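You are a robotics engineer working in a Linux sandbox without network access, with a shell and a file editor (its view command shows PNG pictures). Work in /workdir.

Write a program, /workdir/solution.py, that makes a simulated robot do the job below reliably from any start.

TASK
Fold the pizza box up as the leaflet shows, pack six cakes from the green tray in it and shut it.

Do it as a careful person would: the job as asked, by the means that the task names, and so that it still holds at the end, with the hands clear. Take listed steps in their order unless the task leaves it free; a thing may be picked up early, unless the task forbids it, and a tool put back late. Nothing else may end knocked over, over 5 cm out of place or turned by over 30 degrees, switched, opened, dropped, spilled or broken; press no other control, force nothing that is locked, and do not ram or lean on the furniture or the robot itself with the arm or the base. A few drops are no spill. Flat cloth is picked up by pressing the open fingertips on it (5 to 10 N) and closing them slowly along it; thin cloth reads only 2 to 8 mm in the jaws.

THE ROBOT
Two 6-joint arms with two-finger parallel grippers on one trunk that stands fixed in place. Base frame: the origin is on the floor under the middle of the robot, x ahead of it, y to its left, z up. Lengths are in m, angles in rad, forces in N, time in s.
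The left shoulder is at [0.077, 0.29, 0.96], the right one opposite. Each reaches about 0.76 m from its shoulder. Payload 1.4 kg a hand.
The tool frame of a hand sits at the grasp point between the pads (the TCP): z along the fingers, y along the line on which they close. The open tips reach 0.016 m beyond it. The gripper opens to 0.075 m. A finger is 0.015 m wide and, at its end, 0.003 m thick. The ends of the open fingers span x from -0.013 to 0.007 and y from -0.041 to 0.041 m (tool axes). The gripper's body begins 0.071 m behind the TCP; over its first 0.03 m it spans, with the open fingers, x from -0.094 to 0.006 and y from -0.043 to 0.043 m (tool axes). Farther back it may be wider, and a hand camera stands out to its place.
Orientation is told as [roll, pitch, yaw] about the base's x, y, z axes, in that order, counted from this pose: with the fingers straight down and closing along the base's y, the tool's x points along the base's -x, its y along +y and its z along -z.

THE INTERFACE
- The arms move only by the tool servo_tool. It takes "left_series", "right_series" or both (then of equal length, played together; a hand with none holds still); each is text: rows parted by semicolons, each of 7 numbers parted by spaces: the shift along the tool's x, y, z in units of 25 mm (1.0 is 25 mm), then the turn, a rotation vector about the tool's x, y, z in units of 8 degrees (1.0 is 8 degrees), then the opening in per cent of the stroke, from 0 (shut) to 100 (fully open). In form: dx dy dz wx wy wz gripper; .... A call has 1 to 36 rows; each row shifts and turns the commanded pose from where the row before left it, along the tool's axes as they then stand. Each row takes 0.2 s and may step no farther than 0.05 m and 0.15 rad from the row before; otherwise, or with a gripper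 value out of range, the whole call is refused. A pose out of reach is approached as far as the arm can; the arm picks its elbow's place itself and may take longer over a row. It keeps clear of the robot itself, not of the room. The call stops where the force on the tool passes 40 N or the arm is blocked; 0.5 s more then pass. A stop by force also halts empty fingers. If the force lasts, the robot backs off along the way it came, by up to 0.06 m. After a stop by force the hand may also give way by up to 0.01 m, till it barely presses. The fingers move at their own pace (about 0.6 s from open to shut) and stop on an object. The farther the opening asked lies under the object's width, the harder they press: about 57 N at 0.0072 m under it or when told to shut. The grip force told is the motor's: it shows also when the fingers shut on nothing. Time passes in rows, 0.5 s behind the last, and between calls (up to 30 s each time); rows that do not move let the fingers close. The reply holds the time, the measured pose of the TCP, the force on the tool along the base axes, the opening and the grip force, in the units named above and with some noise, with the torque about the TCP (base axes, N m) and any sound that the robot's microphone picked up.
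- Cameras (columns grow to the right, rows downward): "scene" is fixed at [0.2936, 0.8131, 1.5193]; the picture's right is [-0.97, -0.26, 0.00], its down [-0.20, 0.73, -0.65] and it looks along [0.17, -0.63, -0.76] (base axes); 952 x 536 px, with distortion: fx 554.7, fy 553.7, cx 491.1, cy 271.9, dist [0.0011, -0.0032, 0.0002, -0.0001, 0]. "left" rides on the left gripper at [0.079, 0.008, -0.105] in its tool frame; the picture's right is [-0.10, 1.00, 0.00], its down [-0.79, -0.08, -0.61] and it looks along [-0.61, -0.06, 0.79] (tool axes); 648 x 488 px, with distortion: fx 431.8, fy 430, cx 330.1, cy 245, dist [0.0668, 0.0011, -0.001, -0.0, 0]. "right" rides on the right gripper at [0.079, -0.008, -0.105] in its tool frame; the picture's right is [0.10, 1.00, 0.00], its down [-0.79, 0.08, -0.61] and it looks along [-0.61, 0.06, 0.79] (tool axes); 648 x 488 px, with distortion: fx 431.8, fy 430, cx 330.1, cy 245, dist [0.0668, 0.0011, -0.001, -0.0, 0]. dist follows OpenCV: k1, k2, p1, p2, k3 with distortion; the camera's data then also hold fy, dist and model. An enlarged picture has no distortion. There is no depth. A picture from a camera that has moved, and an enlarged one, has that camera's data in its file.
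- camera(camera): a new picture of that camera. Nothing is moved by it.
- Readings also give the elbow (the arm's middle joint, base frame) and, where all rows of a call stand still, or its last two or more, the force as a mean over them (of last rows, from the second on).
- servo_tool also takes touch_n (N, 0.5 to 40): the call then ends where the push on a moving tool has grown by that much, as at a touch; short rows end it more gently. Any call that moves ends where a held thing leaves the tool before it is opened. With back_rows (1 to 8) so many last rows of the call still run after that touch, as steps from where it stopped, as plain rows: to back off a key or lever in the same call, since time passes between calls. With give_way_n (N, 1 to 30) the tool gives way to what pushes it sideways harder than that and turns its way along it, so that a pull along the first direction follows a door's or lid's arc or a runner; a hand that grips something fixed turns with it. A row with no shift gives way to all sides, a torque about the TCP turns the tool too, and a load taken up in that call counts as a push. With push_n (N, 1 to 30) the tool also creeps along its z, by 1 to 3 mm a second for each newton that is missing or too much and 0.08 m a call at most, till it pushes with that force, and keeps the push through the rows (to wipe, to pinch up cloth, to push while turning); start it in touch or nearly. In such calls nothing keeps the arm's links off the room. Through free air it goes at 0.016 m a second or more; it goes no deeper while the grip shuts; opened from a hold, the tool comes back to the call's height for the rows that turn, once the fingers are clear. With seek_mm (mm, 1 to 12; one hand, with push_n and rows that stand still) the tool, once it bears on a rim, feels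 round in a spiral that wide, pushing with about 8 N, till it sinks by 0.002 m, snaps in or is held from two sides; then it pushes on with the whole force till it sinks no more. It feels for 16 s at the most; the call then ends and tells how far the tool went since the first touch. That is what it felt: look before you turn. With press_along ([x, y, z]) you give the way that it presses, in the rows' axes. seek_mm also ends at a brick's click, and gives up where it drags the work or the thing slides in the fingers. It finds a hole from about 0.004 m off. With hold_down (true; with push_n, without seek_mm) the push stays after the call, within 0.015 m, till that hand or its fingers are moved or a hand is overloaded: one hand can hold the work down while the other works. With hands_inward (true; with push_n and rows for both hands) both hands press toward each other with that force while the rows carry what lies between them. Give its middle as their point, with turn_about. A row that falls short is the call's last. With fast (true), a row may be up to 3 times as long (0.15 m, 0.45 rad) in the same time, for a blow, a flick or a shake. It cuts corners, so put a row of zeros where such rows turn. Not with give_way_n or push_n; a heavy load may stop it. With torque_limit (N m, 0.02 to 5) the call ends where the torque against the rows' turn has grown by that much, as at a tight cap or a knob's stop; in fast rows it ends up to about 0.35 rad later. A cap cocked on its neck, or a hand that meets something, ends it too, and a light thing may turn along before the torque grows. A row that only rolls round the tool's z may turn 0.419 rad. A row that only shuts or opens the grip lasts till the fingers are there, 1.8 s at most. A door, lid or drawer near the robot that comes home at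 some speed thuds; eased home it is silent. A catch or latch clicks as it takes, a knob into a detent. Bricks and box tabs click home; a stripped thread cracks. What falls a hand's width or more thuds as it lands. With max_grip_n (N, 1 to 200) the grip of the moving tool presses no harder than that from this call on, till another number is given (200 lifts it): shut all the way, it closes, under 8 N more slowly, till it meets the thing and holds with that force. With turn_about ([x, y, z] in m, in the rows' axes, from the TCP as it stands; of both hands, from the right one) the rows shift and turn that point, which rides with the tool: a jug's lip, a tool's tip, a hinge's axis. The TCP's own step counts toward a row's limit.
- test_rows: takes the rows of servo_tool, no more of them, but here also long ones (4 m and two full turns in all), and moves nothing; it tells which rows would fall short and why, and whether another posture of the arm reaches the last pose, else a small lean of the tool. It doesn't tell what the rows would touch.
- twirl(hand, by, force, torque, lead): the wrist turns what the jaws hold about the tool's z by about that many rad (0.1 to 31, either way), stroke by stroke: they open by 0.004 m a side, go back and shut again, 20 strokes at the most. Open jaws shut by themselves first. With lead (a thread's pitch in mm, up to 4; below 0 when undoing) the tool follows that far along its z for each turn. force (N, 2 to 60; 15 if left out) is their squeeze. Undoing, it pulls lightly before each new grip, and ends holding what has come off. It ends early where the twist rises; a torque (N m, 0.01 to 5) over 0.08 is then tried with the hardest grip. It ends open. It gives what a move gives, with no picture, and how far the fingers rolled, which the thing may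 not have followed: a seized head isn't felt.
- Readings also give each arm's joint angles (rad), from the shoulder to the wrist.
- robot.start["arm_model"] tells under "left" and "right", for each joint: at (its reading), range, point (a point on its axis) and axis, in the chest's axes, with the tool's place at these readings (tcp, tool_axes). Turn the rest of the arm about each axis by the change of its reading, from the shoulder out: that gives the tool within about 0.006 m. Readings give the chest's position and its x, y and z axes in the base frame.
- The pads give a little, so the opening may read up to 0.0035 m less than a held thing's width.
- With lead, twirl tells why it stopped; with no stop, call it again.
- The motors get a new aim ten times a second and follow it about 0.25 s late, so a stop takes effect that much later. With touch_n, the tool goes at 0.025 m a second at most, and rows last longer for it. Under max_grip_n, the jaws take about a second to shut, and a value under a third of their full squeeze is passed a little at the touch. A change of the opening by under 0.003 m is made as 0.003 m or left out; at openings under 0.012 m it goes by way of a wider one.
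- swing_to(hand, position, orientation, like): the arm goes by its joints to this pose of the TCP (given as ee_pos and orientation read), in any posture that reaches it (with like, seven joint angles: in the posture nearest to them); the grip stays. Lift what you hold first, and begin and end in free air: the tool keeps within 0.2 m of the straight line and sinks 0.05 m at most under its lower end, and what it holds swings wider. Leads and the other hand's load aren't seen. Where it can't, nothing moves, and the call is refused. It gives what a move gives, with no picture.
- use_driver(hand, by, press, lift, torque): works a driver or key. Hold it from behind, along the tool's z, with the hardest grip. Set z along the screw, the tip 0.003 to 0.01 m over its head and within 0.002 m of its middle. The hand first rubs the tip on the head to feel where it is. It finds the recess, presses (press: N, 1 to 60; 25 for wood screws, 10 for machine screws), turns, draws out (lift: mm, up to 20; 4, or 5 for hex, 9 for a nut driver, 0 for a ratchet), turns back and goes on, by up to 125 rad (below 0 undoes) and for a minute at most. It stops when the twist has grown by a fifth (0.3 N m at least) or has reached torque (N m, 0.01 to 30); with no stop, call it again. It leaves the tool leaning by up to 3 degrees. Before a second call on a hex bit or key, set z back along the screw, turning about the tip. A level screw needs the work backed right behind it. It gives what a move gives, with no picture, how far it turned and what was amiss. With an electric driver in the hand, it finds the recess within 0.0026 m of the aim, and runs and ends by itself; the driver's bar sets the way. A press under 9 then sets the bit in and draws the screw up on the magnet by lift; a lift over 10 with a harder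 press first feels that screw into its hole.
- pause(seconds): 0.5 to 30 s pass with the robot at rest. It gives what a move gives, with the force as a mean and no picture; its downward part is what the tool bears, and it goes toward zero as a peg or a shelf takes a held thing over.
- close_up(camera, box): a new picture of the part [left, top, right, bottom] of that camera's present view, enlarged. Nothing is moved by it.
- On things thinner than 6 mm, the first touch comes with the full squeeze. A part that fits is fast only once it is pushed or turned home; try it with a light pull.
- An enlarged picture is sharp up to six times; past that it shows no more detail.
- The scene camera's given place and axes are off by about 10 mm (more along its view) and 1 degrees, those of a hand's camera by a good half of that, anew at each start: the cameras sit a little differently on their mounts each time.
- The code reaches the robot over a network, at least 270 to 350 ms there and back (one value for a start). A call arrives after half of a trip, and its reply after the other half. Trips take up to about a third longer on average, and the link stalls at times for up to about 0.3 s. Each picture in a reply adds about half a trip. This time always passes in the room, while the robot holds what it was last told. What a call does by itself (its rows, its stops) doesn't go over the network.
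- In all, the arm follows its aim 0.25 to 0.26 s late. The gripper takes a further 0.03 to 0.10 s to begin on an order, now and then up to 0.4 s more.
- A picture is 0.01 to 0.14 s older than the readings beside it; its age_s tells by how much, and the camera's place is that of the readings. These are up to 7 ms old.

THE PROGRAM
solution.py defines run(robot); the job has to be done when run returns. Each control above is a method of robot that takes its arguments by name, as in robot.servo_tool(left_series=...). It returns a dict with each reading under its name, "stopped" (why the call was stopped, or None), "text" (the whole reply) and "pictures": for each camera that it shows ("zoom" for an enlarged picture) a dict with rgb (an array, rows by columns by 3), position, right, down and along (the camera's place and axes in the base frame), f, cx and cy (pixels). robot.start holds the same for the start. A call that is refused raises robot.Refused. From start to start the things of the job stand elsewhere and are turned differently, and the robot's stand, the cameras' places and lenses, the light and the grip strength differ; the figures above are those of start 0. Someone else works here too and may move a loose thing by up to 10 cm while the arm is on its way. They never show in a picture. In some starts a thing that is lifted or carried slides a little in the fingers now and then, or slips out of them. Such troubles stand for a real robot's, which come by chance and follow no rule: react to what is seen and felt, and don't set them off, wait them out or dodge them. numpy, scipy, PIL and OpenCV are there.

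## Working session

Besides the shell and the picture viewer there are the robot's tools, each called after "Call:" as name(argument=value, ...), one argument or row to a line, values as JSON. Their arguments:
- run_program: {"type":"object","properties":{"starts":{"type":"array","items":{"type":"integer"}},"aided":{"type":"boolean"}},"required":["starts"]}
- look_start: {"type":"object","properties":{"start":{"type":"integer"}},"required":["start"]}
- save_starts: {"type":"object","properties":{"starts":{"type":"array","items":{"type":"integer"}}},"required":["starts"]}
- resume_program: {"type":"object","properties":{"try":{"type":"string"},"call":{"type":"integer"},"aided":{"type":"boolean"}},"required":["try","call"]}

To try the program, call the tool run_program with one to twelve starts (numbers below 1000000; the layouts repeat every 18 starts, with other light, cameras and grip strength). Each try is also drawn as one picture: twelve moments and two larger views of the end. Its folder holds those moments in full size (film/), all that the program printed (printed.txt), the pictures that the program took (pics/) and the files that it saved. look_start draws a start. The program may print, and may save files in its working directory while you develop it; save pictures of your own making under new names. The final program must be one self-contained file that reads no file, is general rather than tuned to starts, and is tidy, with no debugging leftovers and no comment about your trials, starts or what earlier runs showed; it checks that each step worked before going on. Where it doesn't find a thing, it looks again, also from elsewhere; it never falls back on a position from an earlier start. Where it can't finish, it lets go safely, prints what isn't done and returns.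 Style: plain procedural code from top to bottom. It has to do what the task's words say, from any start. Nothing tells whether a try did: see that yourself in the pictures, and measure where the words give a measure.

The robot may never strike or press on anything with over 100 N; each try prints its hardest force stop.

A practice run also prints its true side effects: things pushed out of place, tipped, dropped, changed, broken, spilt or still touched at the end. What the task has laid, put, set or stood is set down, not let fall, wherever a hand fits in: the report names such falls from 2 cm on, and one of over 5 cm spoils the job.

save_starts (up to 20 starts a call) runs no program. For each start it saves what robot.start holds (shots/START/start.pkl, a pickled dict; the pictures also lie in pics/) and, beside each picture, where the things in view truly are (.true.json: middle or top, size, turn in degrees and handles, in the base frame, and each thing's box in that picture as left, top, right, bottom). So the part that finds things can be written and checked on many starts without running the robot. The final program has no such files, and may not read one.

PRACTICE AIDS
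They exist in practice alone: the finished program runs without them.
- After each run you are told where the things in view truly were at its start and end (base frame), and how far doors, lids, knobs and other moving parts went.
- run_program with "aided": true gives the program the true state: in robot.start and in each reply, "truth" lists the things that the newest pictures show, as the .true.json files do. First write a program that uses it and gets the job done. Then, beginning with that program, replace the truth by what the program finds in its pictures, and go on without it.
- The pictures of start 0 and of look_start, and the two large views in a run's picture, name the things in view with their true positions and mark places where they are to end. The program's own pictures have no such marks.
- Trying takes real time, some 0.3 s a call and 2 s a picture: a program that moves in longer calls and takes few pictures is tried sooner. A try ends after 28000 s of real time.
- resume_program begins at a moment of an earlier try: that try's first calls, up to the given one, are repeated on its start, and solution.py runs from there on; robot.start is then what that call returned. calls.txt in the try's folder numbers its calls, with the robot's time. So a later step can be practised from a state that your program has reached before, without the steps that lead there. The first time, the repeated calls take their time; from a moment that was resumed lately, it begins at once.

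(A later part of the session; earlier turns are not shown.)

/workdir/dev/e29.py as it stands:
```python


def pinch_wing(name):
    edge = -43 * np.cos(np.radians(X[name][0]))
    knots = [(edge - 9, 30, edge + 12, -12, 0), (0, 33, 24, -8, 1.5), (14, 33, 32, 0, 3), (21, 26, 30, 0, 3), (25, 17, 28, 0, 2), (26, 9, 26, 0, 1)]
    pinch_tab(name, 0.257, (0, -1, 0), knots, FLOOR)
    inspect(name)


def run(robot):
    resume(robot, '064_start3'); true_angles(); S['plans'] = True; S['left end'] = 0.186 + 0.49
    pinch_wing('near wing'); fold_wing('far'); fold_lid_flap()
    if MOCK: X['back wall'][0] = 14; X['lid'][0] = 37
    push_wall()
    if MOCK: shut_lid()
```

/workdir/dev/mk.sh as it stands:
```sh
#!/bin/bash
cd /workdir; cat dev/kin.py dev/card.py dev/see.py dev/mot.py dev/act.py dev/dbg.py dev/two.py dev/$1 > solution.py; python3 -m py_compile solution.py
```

```bash
cd /workdir && cat dev/kin.py dev/card.py dev/act.py dev/dbg.py
```

```text
import itertools
import re
import numpy as np
import cv2
from scipy.optimize import least_squares
from scipy.spatial.distance import cdist
from scipy.spatial.transform import Rotation

HANDS = ('left', 'right')
SHOULDER = {'left': np.array([0.06, 0.3, 0.96]), 'right': np.array([0.06, -0.3, 0.96])}
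UP = np.array([0.0, 0.0, 1.0])
DOWN = np.diag([-1.0, 1.0, -1.0])
TIP = np.array([0.0, 0.0, 0.016])
WRIST = np.array([-0.0441, 0.0, -0.1825])
STIFFNESS = np.array([80.0, 80.0, 80.0, 10.0, 10.0, 10.0])


def turned(vector):
    return cv2.Rodrigues(np.asarray(vector, float))[0]


def rot(axis, degrees):
    return turned(unit(axis) * np.radians(degrees))


def cross(a, b):
    return np.array([a[1] * b[2] - a[2] * b[1], a[2] * b[0] - a[0] * b[2], a[0] * b[1] - a[1] * b[0]])


def unit(v):
    return np.asarray(v, float) / np.linalg.norm(v)


def joints(hand, tip, R):
    """Joint angles for a fingertip pose, and the least margin to a limit (negative: out of reach)."""
    w = tip + R @ WRIST - SHOULDER[hand]
    turn = np.arctan2(w[1], w[0])
    out = np.array([np.cos(turn), np.sin(turn), 0.0])
    pitch = np.arctan2(R[:, 2] @ out, R[2, 2]) % (2 * np.pi)
    swing = np.arcsin(np.clip(R[:, 2] @ cross(UP, out), -1, 1))
    axis = np.sin(pitch) * UP - np.cos(pitch) * out
    roll = np.arctan2(axis @ R[:, 1], -axis @ R[:, 0])
    r, h = w @ out - 0.02 - 0.074 * np.sin(pitch), w[2] - 0.074 * np.cos(pitch)
    span = np.hypot(r, h)
    bend = np.arccos(np.clip((span ** 2 - 0.264 ** 2 - 0.2522 ** 2) / (2 * 0.264 * 0.2522), -1, 1))
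    lift = np.arctan2(r, h) - np.arctan2(0.2522 * np.sin(bend), 0.264 + 0.2522 * np.cos(bend))
    elbow = bend + 0.2405
    wrist = pitch - lift - elbow
    margin = min(2.059 - lift, 3.054 - elbow, 1.535 - abs(wrist), 1.535 - abs(swing), 2.059 - abs(roll), (0.5162 - span) * 8)
    return np.array([turn, lift, elbow, wrist, swing, roll]), margin


def chain(hand, q):
    """Fingertip pose, joint places and joint axes for the given joint angles."""
    out = np.array([np.cos(q[0]), np.sin(q[0]), 0.0])
    side = cross(UP, out)
    points = [SHOULDER[hand], SHOULDER[hand] + 0.02 * out]
    for length, angle in [(0.264, q[1]), (0.2522, q[1] + q[2] - 0.2405), (0.074, q[1] + q[2] + q[3])]:
        along = np.sin(angle) * out + np.cos(angle) * UP
        points.append(points[-1] + length * along)
    axis = cross(along, side)
    z = np.cos(q[4]) * along + np.sin(q[4]) * side
    x = -np.cos(q[5]) * axis + np.sin(q[5]) * cross(axis, z)
    R = np.array([x, cross(z, x), z]).T
    return points[-1] - R @ WRIST, R, np.array(points + points[-1:]), np.array([UP, side, side, side, axis, z])


TABLE = 0.74
HALF_CARD = 0.0015


def blank():
    """Panels of the flat blank as name: (parent, outline in m). An outline starts with its hinge and runs anticlockwise.
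    The box frame has u across the blank, v from the front wall to the lid and z up."""
    panels = {
        'base': (None, [(-101.5, -81.5), (101.5, -81.5), (101.5, 81.5), (-101.5, 81.5)]),
        'front wall': ('base', [(101.5, -81.5), (-101.5, -81.5), (-101.5, -132.5), (101.5, -132.5)]),
        'wall top': ('front wall', [(97.3, -132.5), (-97.3, -132.5), (-97.1, -139.5), (97.1, -139.5)]),
        'inner wall': ('wall top', [(97.1, -139.5), (-97.1, -139.5), (-95.1, -188), (-73, -188), (-71.4, -191), (-39.8, -191), (-38, -188),
                                    (38, -188), (39.8, -191), (71.4, -191), (73, -188), (95.1, -188)]),
        'back wall': ('base', [(-101.5, 81.5), (101.5, 81.5), (101.5, 132.5), (-101.5, 132.5)]),
        'lid': ('back wall', [(-97.5, 132.5), (97.5, 132.5), (97.5, 285.8), (-97.5, 285.8)]),
        'lid flap': ('lid', [(-92, 285.8), (92, 285.8), (80.7, 328.8), (-80.7, 328.8)])}
    for name, parent, outline in [
            ('side', 'base', [(101.5, 78.3), (101.5, -78.3), (152.4, -78.3), (152.4, 78.3)]),
            ('front ear', 'side', [(150.6, -78.3), (104.8, -78.3), (104.8, -136.5), (140, -136.5), (150.6, -117)]),
            ('back ear', 'side', [(104.8, 78.3), (150.6, 78.3), (150.6, 117), (140, 136.5), (104.8, 136.5)]),
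            ('wing', 'lid', [(97.5, 279), (97.5, 137.8), (104.7, 139), (113, 144), (124, 156), (140.6, 186), (140.6, 262)])]:
        mirrored = [(-u, v) for u, v in outline[1::-1] + outline[:1:-1]]
        for where, points in (('far ', outline), ('near ', mirrored)):
            panels[where + name] = (where + parent if parent == 'side' else parent, points)
    return {name: (parent, np.array([(u / 1000, v / 1000, HALF_CARD) for u, v in points])) for name, (parent, points) in panels.items()}


PANELS = blank()


def inside(outline, points):
    hull = outline if len(outline) < 12 else outline[[0, 1, 2, -1]]
    edges = np.roll(hull, -1, 0) - hull
    d = points[:, None] - hull
    return (edges[:, 0] * d[..., 1] - edges[:, 1] * d[..., 0] > 0).all(1)


def rims():
    """Points along the cut edges, the direction into the card at each, and its panel."""
    slots = [np.array([(u, -0.0735, HALF_CARD), (u + 0.0365, -0.0735, HALF_CARD), (u + 0.0365, -0.0785, HALF_CARD), (u, -0.0785, HALF_CARD)])
             for u in (-0.074, 0.0375)]
    points = []
    for name, outline in [(name, outline) for name, (_, outline) in PANELS.items()] + [('base', slot) for slot in slots]:
        others = [o for other, (_, o) in PANELS.items() if other != name]
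        for a, b in zip(outline, np.roll(outline, -1, 0)):
            n, inward = int(np.linalg.norm(b - a) / 0.005), np.cross(UP, unit(b - a))
            points += [(p, inward, NAMES.index(name)) for p in (a + (b - a) * (k + 0.5) / n for k in range(n))
                       if not any(inside(o, (p - 0.001 * inward)[None])[0] for o in others)]
    return [np.array(column) for column in zip(*points)]


NAMES = list(PANELS)
BOUNDS = [np.array([end(outline, 0) for _, outline in PANELS.values()]) for end in (np.min, np.max)]
RIM, RIM_INWARD, RIM_PANEL = rims()

# What is estimated from pictures: the box's place (x, y, turn), its hinge angles (degrees), each arm's errors
# (joint offsets, shift of its base, its camera's seat), the scene camera's seat and the wobble of one view.
X = {'box': np.zeros(3), 'left': np.zeros(15), 'right': np.zeros(15), 'scene': np.zeros(6), 'wobble': np.zeros(6),
     **{name: np.zeros(1) for name in NAMES[1:]}}


def box_frame():
    return np.array([*X['box'][:2], TABLE]), turned(UP * X['box'][2])


def panel_frames(angles={}):
    """Turn and shift that take each panel from the flat blank to where it is, or would be with these hinge angles."""
    frames = {'base': box_frame()[::-1]}
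    for name in NAMES[1:]:
        parent, outline = PANELS[name]
        A, a = frames[parent]
        R = rot(outline[1] - outline[0], angles.get(name, X[name][0]))
        frames[name] = A @ R, a + A @ (outline[0] - R @ outline[0])
    return [np.array(column) for column in zip(*frames.values())]


def placed(points, panels):
    turns, shifts = panel_frames()
    return np.einsum('nij,nj->ni', turns[panels], points) + shifts[panels]


GAZE = unit([-0.36, 0.0, 0.93])
EYE = np.array([0.079, 0.0, -0.121])
OPEN = 0.075
PARK = {'left': np.array([0.24, 0.5, 0.98]), 'right': np.array([0.28, -0.3, 0.92])}


def facing(x):
    """Axes of an upright tool whose x points this way."""
    return np.array([unit(x), cross(-UP, unit(x)), -UP]).T


def outward(hand, point):
    return unit((point - SHOULDER[hand]) * [1, 1, 0])


def on_box(u, v, z=0.0):
    origin, B = box_frame()
    return origin + B @ [u, v, z]


def margin(hand, *poses):
    return min(readings(hand, aim)[1] for aim in poses)


def eased(hand, aim, pivot=None, limit=60):
    """The pose, leaned toward the shoulder about its tip or a pivot as far as the arm needs to reach it."""
    pivot = aim[0] if pivot is None else pivot
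    turns = (rot(cross(outward(hand, aim[0]), UP), lean) for lean in range(0, limit + 1, 2))
    poses = ((pivot + T @ (aim[0] - pivot), T @ aim[1], *aim[2:]) for T in turns)
    return next((p for p in poses if margin(hand, p) > 0.05), aim)


def viewing(hand, point, R, distance=0.3):
    return eased(hand, pose(point - R @ (EYE + GAZE * distance), R, OPEN), point)


def other(hand):
    return HANDS[hand == 'left']


def raised(hand, aim, height):
    return eased(hand, pose([*aim[0][:2], max(aim[0][2], TABLE + height)], aim[1], aim[2]))


def parked(hand):
    return pose(PARK[hand], facing(-outward(hand, PARK[hand])), S['aim', hand][2])


def route(hand, aim):
    """A way through free air to this pose, and the room that it leaves beyond what is needed."""
    start, rest, frames = pose(*S['aim', hand][:3]), claimed(other(hand), S['aim', other(hand)]), panel_frames()

    def room(p):
        balls = spheres(hand, p)
        return np.array([apart(claimed(hand, p), rest) - 0.04, off_card(balls, frames) - 0.025, off_trunk(balls) - 0.015,
                         (balls[:, 2] - balls[:, 3]).min() - TABLE - 0.05, margin(hand, p) * 0.1])

    excused = np.minimum(np.minimum(room(start), room(aim)) - 0.003, 0)
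    best = -np.inf, None
    for stops in [[]] + [[raised(hand, p, height) for p in (start, aim)] for height in (0.15, 0.22, 0.3)] + [
            [raised(hand, start, height), parked(hand), raised(hand, aim, height)] for height in (0.1, 0.3)]:
        q = [joints(hand, *p[:2])[0] for p in [start, *stops, aim]]
        way = [pose(*chain(hand, a + (b - a) * k)[:2], aim[2]) for a, b in zip(q, q[1:])
               for k in np.linspace(0, 1, 2 + int(np.linalg.norm((b - a) * [1.3, 1.3, 1, 1, 1, 1]) / 0.13))[1:]]
        best = max(best, (min((room(p) - excused).min() for p in way), way), key=lambda option: option[0])
        if best[0] >= 0:
            break
    return best[::-1]


def park(hand):
    S['trim', hand] = np.zeros(3)
    go(hand, *route(hand, parked(hand))[0], step=0.045, turn=0.145)


def make_room(hand, aim, needed=False):
    """Parks the other arm if it is idle and in the way of this pose."""
    idle = S['aim', other(hand)]
    if not idle[3].any() and (needed or apart(claimed(hand, aim), claimed(other(hand), idle)) < 0.033):
        park(other(hand))


def travel(hand, aim, *then, **options):
    """Goes to a pose through free air, and on through further poses in straight lines."""
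    make_room(hand, aim, route(hand, aim)[1] < 0)
    way, room = route(hand, aim)
    S['trim', hand] = np.zeros(3)
    if room < -0.005: print('  tight route', hand, round(room * 1000))
    return go(hand, *way, *then, step=0.045, turn=0.145, **options)


def picture(name):
    reply = {**S['reply'], **S['robot'].camera(camera=name)}
    logpic(name, reply)
    return reply


def zoomed(point, size):
    """An enlarged view of the scene camera round this point."""
    x, y = project(S['scene'], point)
    half = size * S['scene']['f'] / np.linalg.norm(point - S['scene']['position'])
    box = np.clip([x - 1.77 * half, y - half, x + 1.77 * half, y + half], 0, [951, 535] * 2)
    reply = {**S['reply'], **S['robot'].close_up(camera='scene', box=box.astype(int).tolist())}
    logpic('zoom', reply)
    return view_of('scene', reply['pictures']['zoom'], reply)


def survey(hand, shots, scene=None):
    """Calibrates an arm from pictures of the box, each given as (u, v, roll, lean sideways, lean to the shoulder)."""
    replies = []
    for u, v, roll, sideways, back in shots:
        point = on_box(u / 1000, v / 1000)
        out = outward(hand, point)
        aim = viewing(hand, point, rot(out, sideways) @ rot(cross(out, UP), back) @ rot(UP, roll) @ facing(-out))
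        if aim[0][0] > 0.26 and travel(hand, aim, wait=1):
            replies.append(picture(hand))
    quality = calibrate(hand, replies, scene)
    S['aim', hand] = pose(*measured(hand), OPEN)
    print('calibrated', hand, len(replies), round(quality, 2), np.round(X[hand] * 1000))
    return quality


def overview(hand, point, back, distance=0.36):
    out = outward(hand, point)
    travel(hand, viewing(hand, point, rot(cross(out, UP), back) @ facing(-out), distance), wait=1)
    return picture(hand)


def crease(name, place):
    """A point on the table under a panel's hinge, the way from its parent to it, and its width."""
    outline = PANELS[name][1]
    along = unit(outline[1] - outline[0])
    out = cross(UP, along)
    point = (outline[0] + outline[1]) / 2 + np.abs(along) * place
    return on_box(*point[:2]), box_frame()[1] @ out, ((outline - outline[0]) @ out).max()


import pickle, copy
LOG = []
STRICT = True
PICS = []
np.set_printoptions(suppress=True, linewidth=200)
def dump():
    pickle.dump(dict(LOG=LOG, PICS=PICS), open('log.pkl', 'wb'))
def state():
    return copy.deepcopy(({k: v for k, v in S.items() if isinstance(k, tuple) or k == 'keep'}, X))
def log():
    r = S['reply']
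    extra = [l for l in r['text'].split('\n') if not l.startswith(('time', 'left_', 'right_', 'chest', 'left joints', 'right joints', 'stops so far')) or 'stopped' in l]
    if ''.join(extra): print('  >>', ' '.join(extra)[:260])
    if 'out of reach' in r['text']:
        S['short'] = S.get('short', 0) + 1
        if S['short'] > 3: raise SystemError('too many short rows')
    if r['stopped'] and STRICT and 'left the tool' not in r['stopped']:
        LOG.append(({k: v for k, v in r.items() if k != 'pictures'}, *state())); dump(); raise SystemError('stopped')
    LOG.append(({k: v for k, v in r.items() if k != 'pictures'}, *state())); dump()
def logpic(name, r):
    if 'truth' in r: S['reply'] = dict(S['reply'], truth=r['truth'])
    PICS.append((name, {k: v for k, v in r.items() if k != 'pictures'}, *state())); dump()
def truth():
    return {t['name'].replace('pizza box ', '').replace('left', 'near').replace('right', 'far').replace('lid wing', 'wing'): t for t in S['reply'].get('truth', []) if t['name'] != 'cake'}
def true_angles():
    if MOCK: return
    for n, t in truth().items():
        if n in X and 'now' in t: X[n] = np.array([float(t['now'])])
def show(tag='', hands=()):
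    T = truth(); r = S['reply']; s = '%s t=%.0f' % (tag, r['time'] if 'time' in r else -1)
    if 'pizza box' in T:
        b = T['pizza box']; b = '%.0f,%.0f,%.0f/%s' % (*np.multiply(b['centre'][:2], 1000), b['yaw'], b['tilt'])
        if b != S.get('shownbox'): s += ' box ' + b
        S['shownbox'] = b
    ab = lambda n: ''.join(w[0] for w in n.split()).upper()
    s += ' ' + ' '.join('%s=%.0f' % (ab(n), t['now']) for n, t in T.items() if 'now' in t and abs(t['now'] - S.get('shown' + n, 0)) > 1.4 and not S.update({'shown' + n: t['now']}))
    for h in hands:
        p, R = measured(h); o, B = box_frame(); a = S['aim', h]
        s += ' | %s d%s r%s F%s g%.0f' % (np.round(B.T @ (p - o) * 1000).astype(int), np.round(B.T @ (p - a[0]) * 1000).astype(int), np.round(B.T @ Rotation.from_matrix(R @ a[1].T).as_rotvec(degrees=True)).astype(int), np.round(B.T @ r[h + '_wrist_force']).astype(int), r[h + '_grip_width'] * 1000)
    print(s)
def at(uvz, R, g=0, push=(0, 0, 0)):
    o, B = box_frame()
    return pose(o + B @ np.array(uvz, float) / 1000, B @ R, g / 1000, B @ np.array(push, float))
def tool(yaw, lean_dir=0, lean=0):
    a = np.radians(lean_dir)
    return rot([-np.sin(a), np.cos(a), 0], lean) @ rot([0, 0, 1], yaw) @ DOWN
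def setup(robot):
    begin(robot)
    S['scene'] = view_of('scene', robot.start['pictures']['scene'], robot.start)
    X['box'] = np.array([0.44, 0.18, 0.0]); search_box(S['scene'], 0.24, 0.9, 0.008)
    refine([S['scene']], {'box': BOX_DOUBT, 'scene': SCENE_DOUBT}, (7, 4, 3))
    survey('left', [(0, -90, 0, 0, 15), (60, -60, -85, 0, 25), (-60, 40, -85, 0, -15), (0, 110, 0, 30, 0), (0, 60, 0, -30, 0), (60, 200, 85, 0, 25), (-60, 100, 85, 0, -15), (0, 260, 0, 0, 0)], S['scene'])
def peek(hand, uvz, R, zoom=True):
    p = on_box(*np.array(uvz) / 1000)
    travel(hand, viewing(hand, p, R), wait=1)
    if zoom: zoomed(on_box(0, 0.04), 0.2)
    r = picture(hand); true_angles()
    v = view_of(hand, r['pictures'][hand], r)
    search_box(v, 0.03, 0.12, 0.004); refine([v], {'box': BOX_DOUBT, 'wobble': WOBBLE}, (10, 6, 3))
    print('peek', np.round(X['box'] * [1000, 1000, 57.3], 1), np.round(support(v), 2)); X['wobble'] = np.zeros(6)
def resume(robot, run):
    import json
    D = pickle.load(open('/workdir/runs/%s/log.pkl' % run, 'rb'))
    r, St, Xs = min(D['LOG'], key=lambda l: abs(l[0]['time'] - robot.start['time']))
    print('resumed', r['time'], robot.start['time'])
    S.update({('trim', h): np.zeros(3) for h in HANDS}); S.update({k: v for k, v in St.items() if k[0] != 'trim' or len(v) == 3}); X.update(Xs); S['robot'], S['reply'] = robot, robot.start
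    s0 = pickle.load(open('/workdir/shots/%s/start.pkl' % run.split('start')[1], 'rb'))
    S['scene'] = view_of('scene', s0['pictures']['scene'], s0); log()
MOCK = False
def check(paths):
    if not MOCK: return
    n = max(len(p) for p in paths.values()); P = {h: paths.get(h, [S['aim', h]] * n) for h in HANDS}
    c = [apart(spheres('left', strained('left', a)), spheres('right', strained('right', b))) for a, b in zip(P['left'], P['right'])]
    if min(c) < 0.03: import traceback; print('CLOSE %.0f at %d/%d' % (min(c) * 1000, np.argmin(c), n), list(paths), [f.name for f in traceback.extract_stack()[-6:-2]])
    c = [apart(spheres('left', a), spheres('right', b)) for a, b in zip(P['left'], P['right'])]
    if min(c) < 0.03: print('NEAR %.0f at %d/%d' % (min(c) * 1000, np.argmin(c), n))
    for h, p in paths.items():
        m = [readings(h, a)[1] for a in p]
        if min(m) < 0.02: print('REACH', h, np.round(min(m), 2), np.argmin(m), n, np.round(joints(h, *p[np.argmin(m)][:2])[0], 2))
        low = min((C[14:, 2] - C[14:, 3]).min() for C in (spheres(h, a) for a in p)) - TABLE
        if low < 0.03: print('LOW', h, round(low * 1000))
        d = [off_card(spheres(h, a)[8:]) for a in p]
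        if min(d) < 0.006: print('CARD', h, round(min(d) * 1000), np.argmin(d), n)
        plate = min(off_trunk(spheres(h, a)) for a in p)
        if plate < 0.015: print('PLATE', h, round(plate * 1000))
NOVISION = False
def plan_info(hand, how, aim, poses):
    if not MOCK and not S.get('plans'): return
    h = other(hand); busy = np.vstack([spheres(hand, strained(hand, p)) for p in poses])
    hw = [x if isinstance(x, str) else round(float(x), 3) for x in how if not isinstance(x, (dict, np.ndarray))]
    print('plan', hand, hw, 'm%.2f' % margin(hand, *poses), '| hold', np.round(box_frame()[1].T @ (aim[0] - on_box(0, 0)) * 1000).astype(int)[:2], 'lean%.0f' % np.degrees(np.arccos(-aim[1][2, 2])), 'm%.2f' % margin(h, aim), 'apart%.0f' % (apart(spheres(h, strained(h, aim)), busy) * 1000), 'card%.0f' % (off_card(spheres(h, aim)[2:]) * 1000), 'F%.0f' % aim[3][2])
def info(tag, hand, plane, which=1):
    if MOCK: return
    F = S['reply'][hand + '_wrist_force']
    show('%s %s F%s' % (tag, np.round(fingertip(hand, plane, which) * 1000).astype(int), np.round(np.array([plane[1], UP]) @ F).astype(int)))
def look():
    if MOCK: return
    views = []
    for h in HANDS:
        r = picture(h); true_angles(); views.append(view_of(h, r['pictures'][h], r))
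    zoomed(on_box(0, 0.04, 0.03), 0.2); true_angles()
    b = truth()['pizza box']; t = np.array([*b['centre'][:2], np.radians(b['yaw'])]); t[2] = (t[2] + 1.57) % np.pi - 1.57
    X['box'] = t + S.get('gauge', [-0.004, -0.004, 0]); refine(views, {'box': np.array([0.003, 0.003, 0.02])}, (8, 5, 3))
    show('look %s %s' % (np.round((X['box'] - t) * [1000, 1000, 57.3], 1), np.round([support(v)[1] for v in views], 2)))
def inspect(tag=''):
    for h, p, back in (('right', on_box(0, 0.08, 0.05), 20), ('left', on_box(0, 0.15, 0.07), 5)):
        overview(h, p, back); true_angles(); show(tag + ' ' + h)
```

```bash
cd /workdir && sh dev/mk.sh e29.py && python3 dev/mock.py 3 373 | grep -v '^[-\[]' | uniq
```

```text
resumed 869.3 869.3
plan left [-1.0, 38.0] m0.45 | hold [-60   5] lean15 m0.45 apart88 card19 F-17
CARD left 6 3 5
CARD left 6 0 5
plan left [0.0, 140.0, 2.0, 1.0, -1.0] m0.05 | hold [-40 -25] lean31 m0.79 apart87 card8 F-15
  tight route right -9
plan left [1.0, -6.0] m0.09 | hold [-60   5] lean21 m0.24 apart87 card18 F-18
CARD left 6 3 5
plan left [0.0, 125.0, 1.0, 2.0, -1.0] m0.27 | hold [-60 -77] lean15 m0.49 apart78 card18 F-18
CARD left -27 16 22
CARD left -28 1 10
plan left [] m0.25 | hold [-20 -10] lean21 m0.31 apart45 card19 F-15
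CARD left -16 1 4
CARD left -20 3 6
CARD left -14 0 3
CARD left -29 4 6
CARD left -31 0 3
CARD left 2 7 9
CARD left -17 3 9
CARD left -27 4 9
CARD left -21 0 9
CARD left -21 0 7
CARD left -21 0 4
CARD left -21 0 9
CARD left -20 4 9
CARD left -18 0 6
CLOSE 29 at 5/8 ['left', 'right'] ['<module>', 'run', 'shut_lid', 'go']
CARD left -18 0 8
CARD left -18 0 7
CARD left -20 0 1
CARD left -23 1 3
mock: time 1200 calls 117 pics 48
```

Call:
resume_program(
  try="064_start3",
  call=373,
  aided=true,
)

```text
start 3: the program crashed; ended at 1125 s after 126 calls; force stops 0; side effects: cake box is still touched; cake box roll is still touched; picture: runs/065_start3/film.png
truly, at the start (base frame, m): pizza box middle [0.435, 0.186, 0.741], turned 6.0 degrees; cake middle [0.452, -0.251, 0.758], turned -1.0 degrees; pizza box inside top [0.435, 0.188, 0.743], turned 6.0 degrees; cake middle [0.454, -0.173, 0.758], turned -1.0 degrees; cake middle [0.376, -0.093, 0.758], turned -1.0 degrees; cake middle [0.374, -0.171, 0.758], turned -1.0 degrees; cake middle [0.372, -0.249, 0.758], turned -1.0 degrees; cake middle [0.456, -0.095, 0.758], turned -1.0 degrees; green tray middle [0.414, -0.172, 0.747], turned -1.0 degrees; pizza box left front ear middle [0.32, 0.066, 0.741], turned to -0.0 degrees (shut 90.0, open 0.0); pizza box left side middle [0.308, 0.173, 0.741], turned to 0.0 degrees (shut 90.0, open 0.0); pizza box front wall middle [0.446, 0.08, 0.741], turned to -0.0 degrees (shut 90.0, open 0.0); pizza box wall top middle [0.449, 0.051, 0.741], turned to -0.0 degrees (shut 90.0, open 0.0); pizza box left back ear middle [0.297, 0.279, 0.741], turned to 0.0 degrees (shut 90.0, open 0.0); pizza box inner wall middle [0.452, 0.023, 0.741], turned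 to -0.0 degrees (shut 90.0, open 0.0); pizza box back wall middle [0.424, 0.293, 0.741], turned to -0.0 degrees (shut 90.0, open 0.0)
truly, at the end (base frame, m): pizza box middle [0.391, 0.171, 0.741], turned 1.0 degrees; pizza box inside top [0.391, 0.173, 0.743], turned 1.0 degrees; cake middle [0.376, -0.093, 0.758], turned -1.0 degrees; cake middle [0.374, -0.171, 0.758], turned -1.0 degrees; cake middle [0.372, -0.249, 0.758], turned -1.0 degrees; pizza box inner wall middle [0.392, 0.097, 0.768], turned to 92.1 degrees (shut 90.0, open 0.0); pizza box front wall middle [0.392, 0.09, 0.767], turned to 89.4 degrees (shut 90.0, open 0.0); pizza box wall top middle [0.392, 0.093, 0.793], turned to 87.0 degrees (shut 90.0, open 0.0); pizza box lid middle [0.389, 0.283, 0.854], turned to 49.2 degrees (shut 90.0, open 0.0); pizza box left side middle [0.29, 0.17, 0.767], turned to 91.3 degrees (shut 90.0, open 0.0); pizza box back wall middle [0.389, 0.271, 0.76], turned to 45.1 degrees (shut 90.0, open 0.0); pizza box right side middle [0.493, 0.173, 0.767], turned to 89.2 degrees (shut 90.0, open 0.0); pizza box left lid wing middle [0.286, 0.263, 0.856], turned to 72.6 degrees (shut 90.0, open 0.0); pizza box lid flap middle [0.389, 0.262, 0.945], turned to 42.7 degrees (shut 90.0, open 0.0); pizza box right lid wing middle [0.494, 0.267, 0.856], turned to 65.7 degrees (shut 90.0, open 0.0); pizza box right back ear middle [0.463, 0.25, 0.767], turned to 92.2 degrees (shut 90.0, open 0.0)
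truly, parts that move: pizza box left front ear turns from 90 (shut) to 0 (open) degrees: -0 at the start, -0 to 89.6 on the way, 89.6 at the end; pizza box left side turns from 90 (shut) to 0 (open) degrees: 0 at the start, 0 to 91.4 on the way, 91.3 at the end; pizza box front wall turns from 90 (shut) to 0 (open) degrees: -0 at the start, -0 to 89.5 on the way, 89.4 at the end; pizza box wall top turns from 90 (shut) to 0 (open) degrees: -0 at the start, -0 to 87.1 on the way, 87 at the end; pizza box left back ear turns from 90 (shut) to 0 (open) degrees: 0 at the start, 0 to 91.7 on the way, 90.8 at the end; pizza box inner wall turns from 90 (shut) to 0 (open) degrees: -0 at the start, -0 to 92.3 on the way, 92.1 at the end; pizza box back wall turns from 90 (shut) to 0 (open) degrees: -0 at the start, -0 to 90.5 on the way, 45.1 at the end; pizza box left lid wing turns from 90 (shut) to 0 (open) degrees: 1 at the start, 1 to 135 on the way, 72.6 at the end
ok [-3.8 -4.2  0. ] [0.18 0.66] t=994 
beside t=1004  | [126 115 141] d[ 3  1 -7] r[1 3 0] F[-3  1 -1] g48
pinch t=1005 box 426,119,4/0 FW=75 NFE=90 L=47 | [100 113 146] d[ 8  2 -2] r[1 2 1] F[6 0 0] g48
pinch t=1008 box 423,123,6/1 FW=88 L=52 LF=1 BW=44 | [ 86 110 148] d[ 5  3 -1] r[1 2 1] F[8 0 0] g39
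pinch t=1010 box 421,125,8/1 FW=103 | [ 82 111 147] d[ 3  2 -2] r[1 2 1] F[6 0 0] g28
  >> stopped in row 5 (left hand): the held thing left the tool; the commanded pose is now the measured one
pinch t=1015 box 392,130,2/0 FW=84 | [ 75 113 146] d[-2  0 -2] r[0 0 0] F[ 6 -1  0] g18
pinch t=1017 FW=74 L=48 BW=45 | [ 81 115 153] d[ 2 -1  5] r[ 0 -1  0] F[-2  1 -2] g8
far wing right t=1033 box 392,130,3/0 L=50 FW=66
far wing left t=1040 BW=44
plan left [0.0, 125.0, 1.0, 2.0, -1.0] m0.28 | hold [-60 -77] lean0 m0.40 apart45 card21 F-18
look [-1.  -4.3 -1.1] [0.49 0.31] t=1050 FS=89
grip t=1065 box 389,131,1/0  | [ -6 107 202] d[-2  0 -5] r[0 1 0] F[-1  0  0] g3
peak t=1070 box 388,230,0/31 LF=87 L=79 BW=31 | [ -4 235 153] d[ 0  7 22] r[ 5  0 -1] F[-3  3  6] g3
flap right t=1086 box 391,184,1/0 LF=39 L=42
flap left t=1092 
plan left [] m0.24 | hold [-20 -10] lean15 m0.40 apart43 card19 F-17
look [-6.6 -4.7 -0.1] [0.   0.46] t=1106 L=48 BW=37
push [35 28] F[ 2 -2] t=1115 box 391,171,1/0 L=55 BW=46
push [22 44] F[-1  1] t=1117 BW=48
push [ 3 55] F[4 1] t=1120 L=42 BW=72
push [-8 58] F[5 2] t=1122 L=24 BW=86
  >> left hand out of reach, approached as far as the arm can: row 9 (row 9: joint 4 at its end (1 is at the shoulder); short by 0.013 m and 0.017 rad)
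Traceback (most recent call last):
  File "solution.py", line 1297, in run
    push_wall()
    ~~~~~~~~~^^
  File "solution.py", line 1241, in push_wall
    go(hand, straddle(plane, 90, 0, 0.02), straddle(plane, 90, 0, 0.1), step=0.012)
    ~~^^^^^^^^^^^^^^^^^^^^^^^^^^^^^^^^^^^^^^^^^^^^^^^^^^^^^^^^^^^^^^^^^^^^^^^^^^^^^
  File "solution.py", line 456, in go
    return play({hand: through(hand, poses, step, turn) + [poses[-1]] * wait}, **options)
  File "solution.py", line 440, in play
    log()
    ~~~^^
  File "solution.py", line 655, in log
    if S['short'] > 3: raise SystemError('too many short rows')
                       ^^^^^^^^^^^^^^^^^^^^^^^^^^^^^^^^^^^^^^^^
SystemError: too many short rows
```

```bash
cd /workdir && head -40 runs/065_start3/printed.txt | cut -c1-260; cat dev/sheet.py; ls runs/065_start3/pics | tail -50 | tr '\n' ' '
```

```text
resumed 869.3 869.3
plan left [-1.0, 38.0] m0.44 | hold [-60   5] lean15 m0.31 apart65 card21 F-18
look [-4.8 -3.8 -0.7] [0.45 0.52] t=879 box 426,117,4/0 NS=91 NBE=92 NW=73 WT=87 IW=92 FW=89 BW=43
beside t=888 L=43 | [-114  123  142] d[ 0  2 -4] r[1 0 0] F[0 0 2] g48
pinch t=890 L=56 | [-82 120 149] d[8 1 2] r[ 1 -2 -1] F[-1  0  0] g48
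pinch t=892  | [-58 115 157] d[21  1 10] r[ 1 -5  0] F[-1  0  0] g38
pinch t=895  | [-54 117 163] d[23 -1 15] r[ 1 -6  0] F[0 0 0] g28
pinch t=897  | [-60 120 159] d[16  0 12] r[ 1 -4  0] F[0 0 0] g18
pinch t=900  | [-68 124 149] d[8 0 2] r[ 1 -2 -1] F[-1  1  0] g8
  >> the right forearm leant on something, up to 17 N
  >> the right forearm leant on something, up to 9 N
near wing right t=915 box 426,118,4/0 
near wing left t=923 FBE=93
plan left [36.0, 140.0, 2.0, 1.0, -1.0] m0.06 | hold [-40 -25] lean31 m0.79 apart66 card8 F-15
look [-2.8 -5.3 -0.5] [0.34 0.48] t=934 
grip t=945 L=58 FFE=90 | [123  85 153] d[ 6 -2  2] r[ 1 -1 -1] F[ 5 -2  2] g32
  >> left hand out of reach, approached as far as the arm can: row 12 (row 12: joint 4 at its end (1 is at the shoulder); short by 0.002 m and 0.052 rad)
peak t=948 box 427,118,4/0 FW=91 LF=-4 L=73 | [100  63 142] d[0 0 0] r[0 0 0] F[-2  6  2] g4
  >> left hand out of reach, approached as far as the arm can: row 14 (row 14: joint 4 at its end (1 is at the shoulder); short by 0.007 m and 0.052 rad) the right forearm leant on something, up to 6 N
  >> left hand out of reach, approached as far as the arm can: row 1 (row 1: joint 4 at its end (1 is at the shoulder); short by 0.004 m and 0.07 rad)
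  tight route right -18
far wing right t=974 box 427,117,3/0 LF=-1 L=56 FW=62
far wing left t=982 BW=36
plan left [1.0, -6.0] m0.10 | hold [-60 -10] lean21 m0.33 apart95 card18 F-18
look [-3.8 -4.2  0. ] [0.18 0.66] t=994 
beside t=1004  | [126 115 141] d[ 3  1 -7] r[1 3 0] F[-3  1 -1] g48
pinch t=1005 box 426,119,4/0 FW=75 NFE=90 L=47 | [100 113 146] d[ 8  2 -2] r[1 2 1] F[6 0 0] g48
pinch t=1008 box 423,123,6/1 FW=88 L=52 LF=1 BW=44 | [ 86 110 148] d[ 5  3 -1] r[1 2 1] F[8 0 0] g39
pinch t=1010 box 421,125,8/1 FW=103 | [ 82 111 147] d[ 3  2 -2] r[1 2 1] F[6 0 0] g28
  >> stopped in row 5 (left hand): the held thing left the tool; the commanded pose is now the measured one
pinch t=1015 box 392,130,2/0 FW=84 | [ 75 113 146] d[-2  0 -2] r[0 0 0] F[ 6 -1  0] g18
pinch t=1017 FW=74 L=48 BW=45 | [ 81 115 153] d[ 2 -1  5] r[ 0 -1  0] F[-2  1 -2] g8
far wing right t=1033 box 392,130,3/0 L=50 FW=66
far wing left t=1040 BW=44
plan left [0.0, 125.0, 1.0, 2.0, -1.0] m0.28 | hold [-60 -77] lean0 m0.40 apart45 card21 F-18
look [-1.  -4.3 -1.1] [0.49 0.31] t=1050 FS=89
grip t=1065 box 389,131,1/0  | [ -6 107 202] d[-2  0 -5] r[0 1 0] F[-1  0  0] g3
peak t=1070 box 388,230,0/31 LF=87 L=79 BW=31 | [ -4 235 153] d[ 0  7 22] r[ 5  0 -1] F[-3  3  6] g3
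flap right t=1086 box 391,184,1/0 LF=39 L=42
flap left t=1092 
import cv2,numpy as np,glob,sys
run=sorted(glob.glob('/workdir/runs/%s*'%(sys.argv[1] if sys.argv[1]!='l' else '')))[-1]
pat=sys.argv[2] if len(sys.argv)>2 else 'zoom'
F=[f for f in sorted(glob.glob(run+'/pics/*.png'),key=lambda f:int(f.split('/')[-1].split('_')[0])) if any(p in f.split('/')[-1] for p in pat.split(','))]
if len(sys.argv)>3: F=eval('F['+sys.argv[3]+']') if ':' in sys.argv[3] else [F[int(i)] for i in sys.argv[3].split(',')]
cols=int(sys.argv[4]) if len(sys.argv)>4 else 3
W=int(sys.argv[5]) if len(sys.argv)>5 else 1500//cols
I=[]
for f in F:
    im=cv2.imread(f); im=cv2.resize(im,(W,int(im.shape[0]*W/im.shape[1])),interpolation=cv2.INTER_AREA)
    cv2.putText(im,f.split('/')[-1][:-4],(5,18),0,.55,(0,0,255),2); I.append(im)
H=max(i.shape[0] for i in I); I=[cv2.copyMakeBorder(i,0,H-i.shape[0],0,0,0) for i in I]
while len(I)%cols: I.append(I[0]*0)
cv2.imwrite('/tmp/a.png',np.vstack([np.hstack(I[k:k+cols]) for k in range(0,len(I),cols)])); print(run,len(F))
487_right.json 487_right.png 490_left.json 490_left.png 494_left.json 494_left.png 495_right.json 495_right.png 496_zoom.json 496_zoom.png 502_right.json 502_right.png 504_right.json 504_right.png 506_right.json 506_right.png 509_right.json 509_right.png 511_right.json 511_right.png 519_right.json 519_right.png 522_left.json 522_left.png 526_left.json 526_left.png 527_right.json 527_right.png 528_zoom.json 528_zoom.png 535_right.json 535_right.png 543_right.json 543_right.png 546_left.json 546_left.png 551_left.json 551_left.png 552_right.json 552_right.png 553_zoom.json 553_zoom.png 558_right.json 558_right.png 560_right.json 560_right.png 562_right.json 562_right.png 564_right.json 564_right.png 
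```

View /workdir/runs/065_start3/film.png

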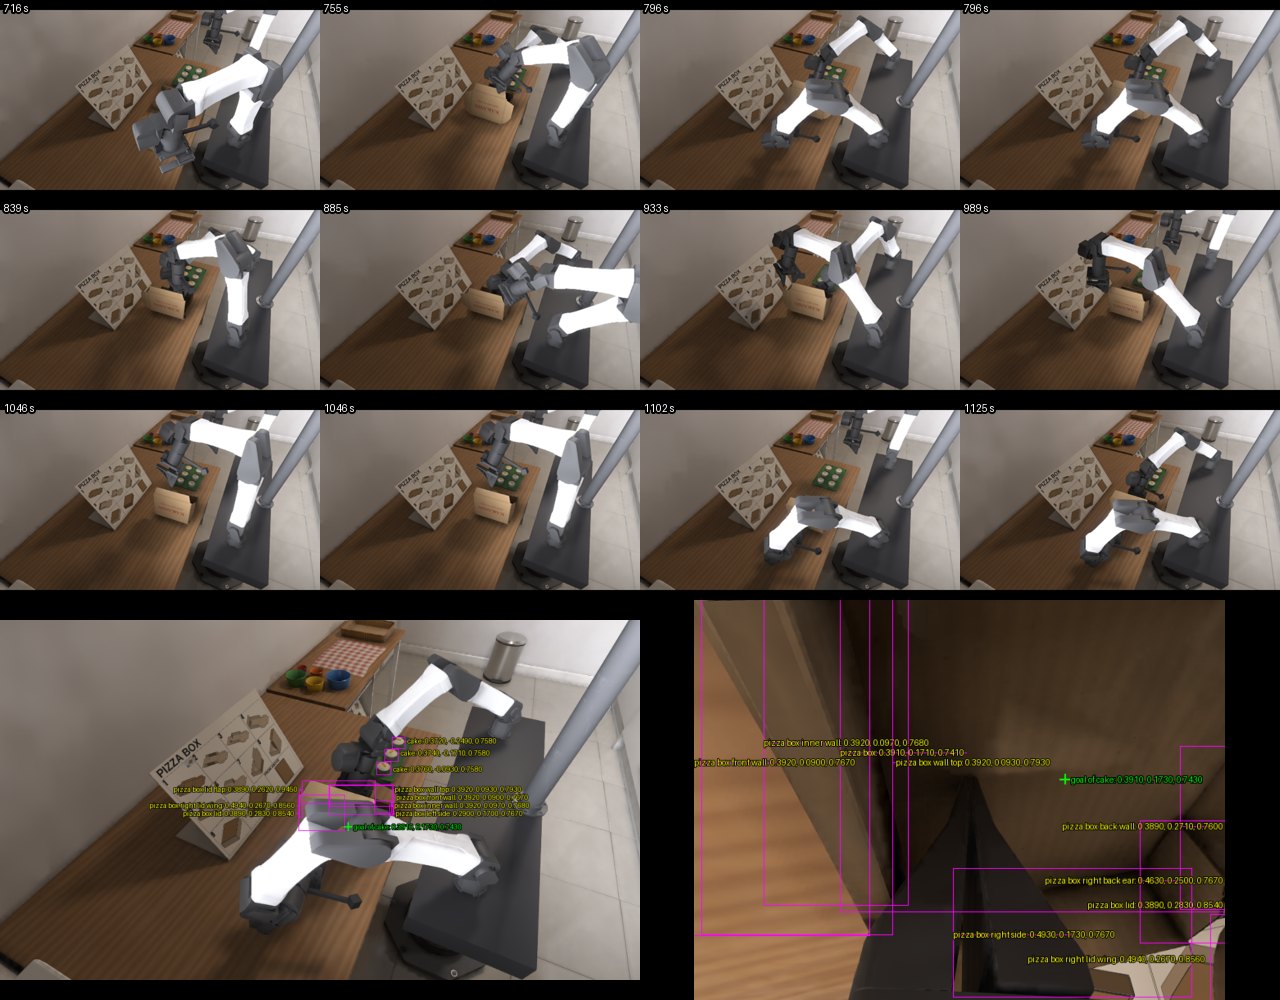

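```bash
cd /workdir && ls runs/065_start3/pics | grep png | head -30 | tr '\n' ' '; python3 dev/sheet.py 065 right 1:13 3
```

```text
437_left.png 438_right.png 439_zoom.png 446_right.png 448_right.png 450_right.png 452_right.png 454_right.png 462_right.png 465_left.png 469_left.png 470_right.png 471_zoom.png 478_right.png 487_right.png 490_left.png 494_left.png 495_right.png 496_zoom.png 502_right.png 504_right.png 506_right.png 509_right.png 511_right.png 519_right.png 522_left.png 526_left.png 527_right.png 528_zoom.png 535_right.png /workdir/runs/065_start3 12
```

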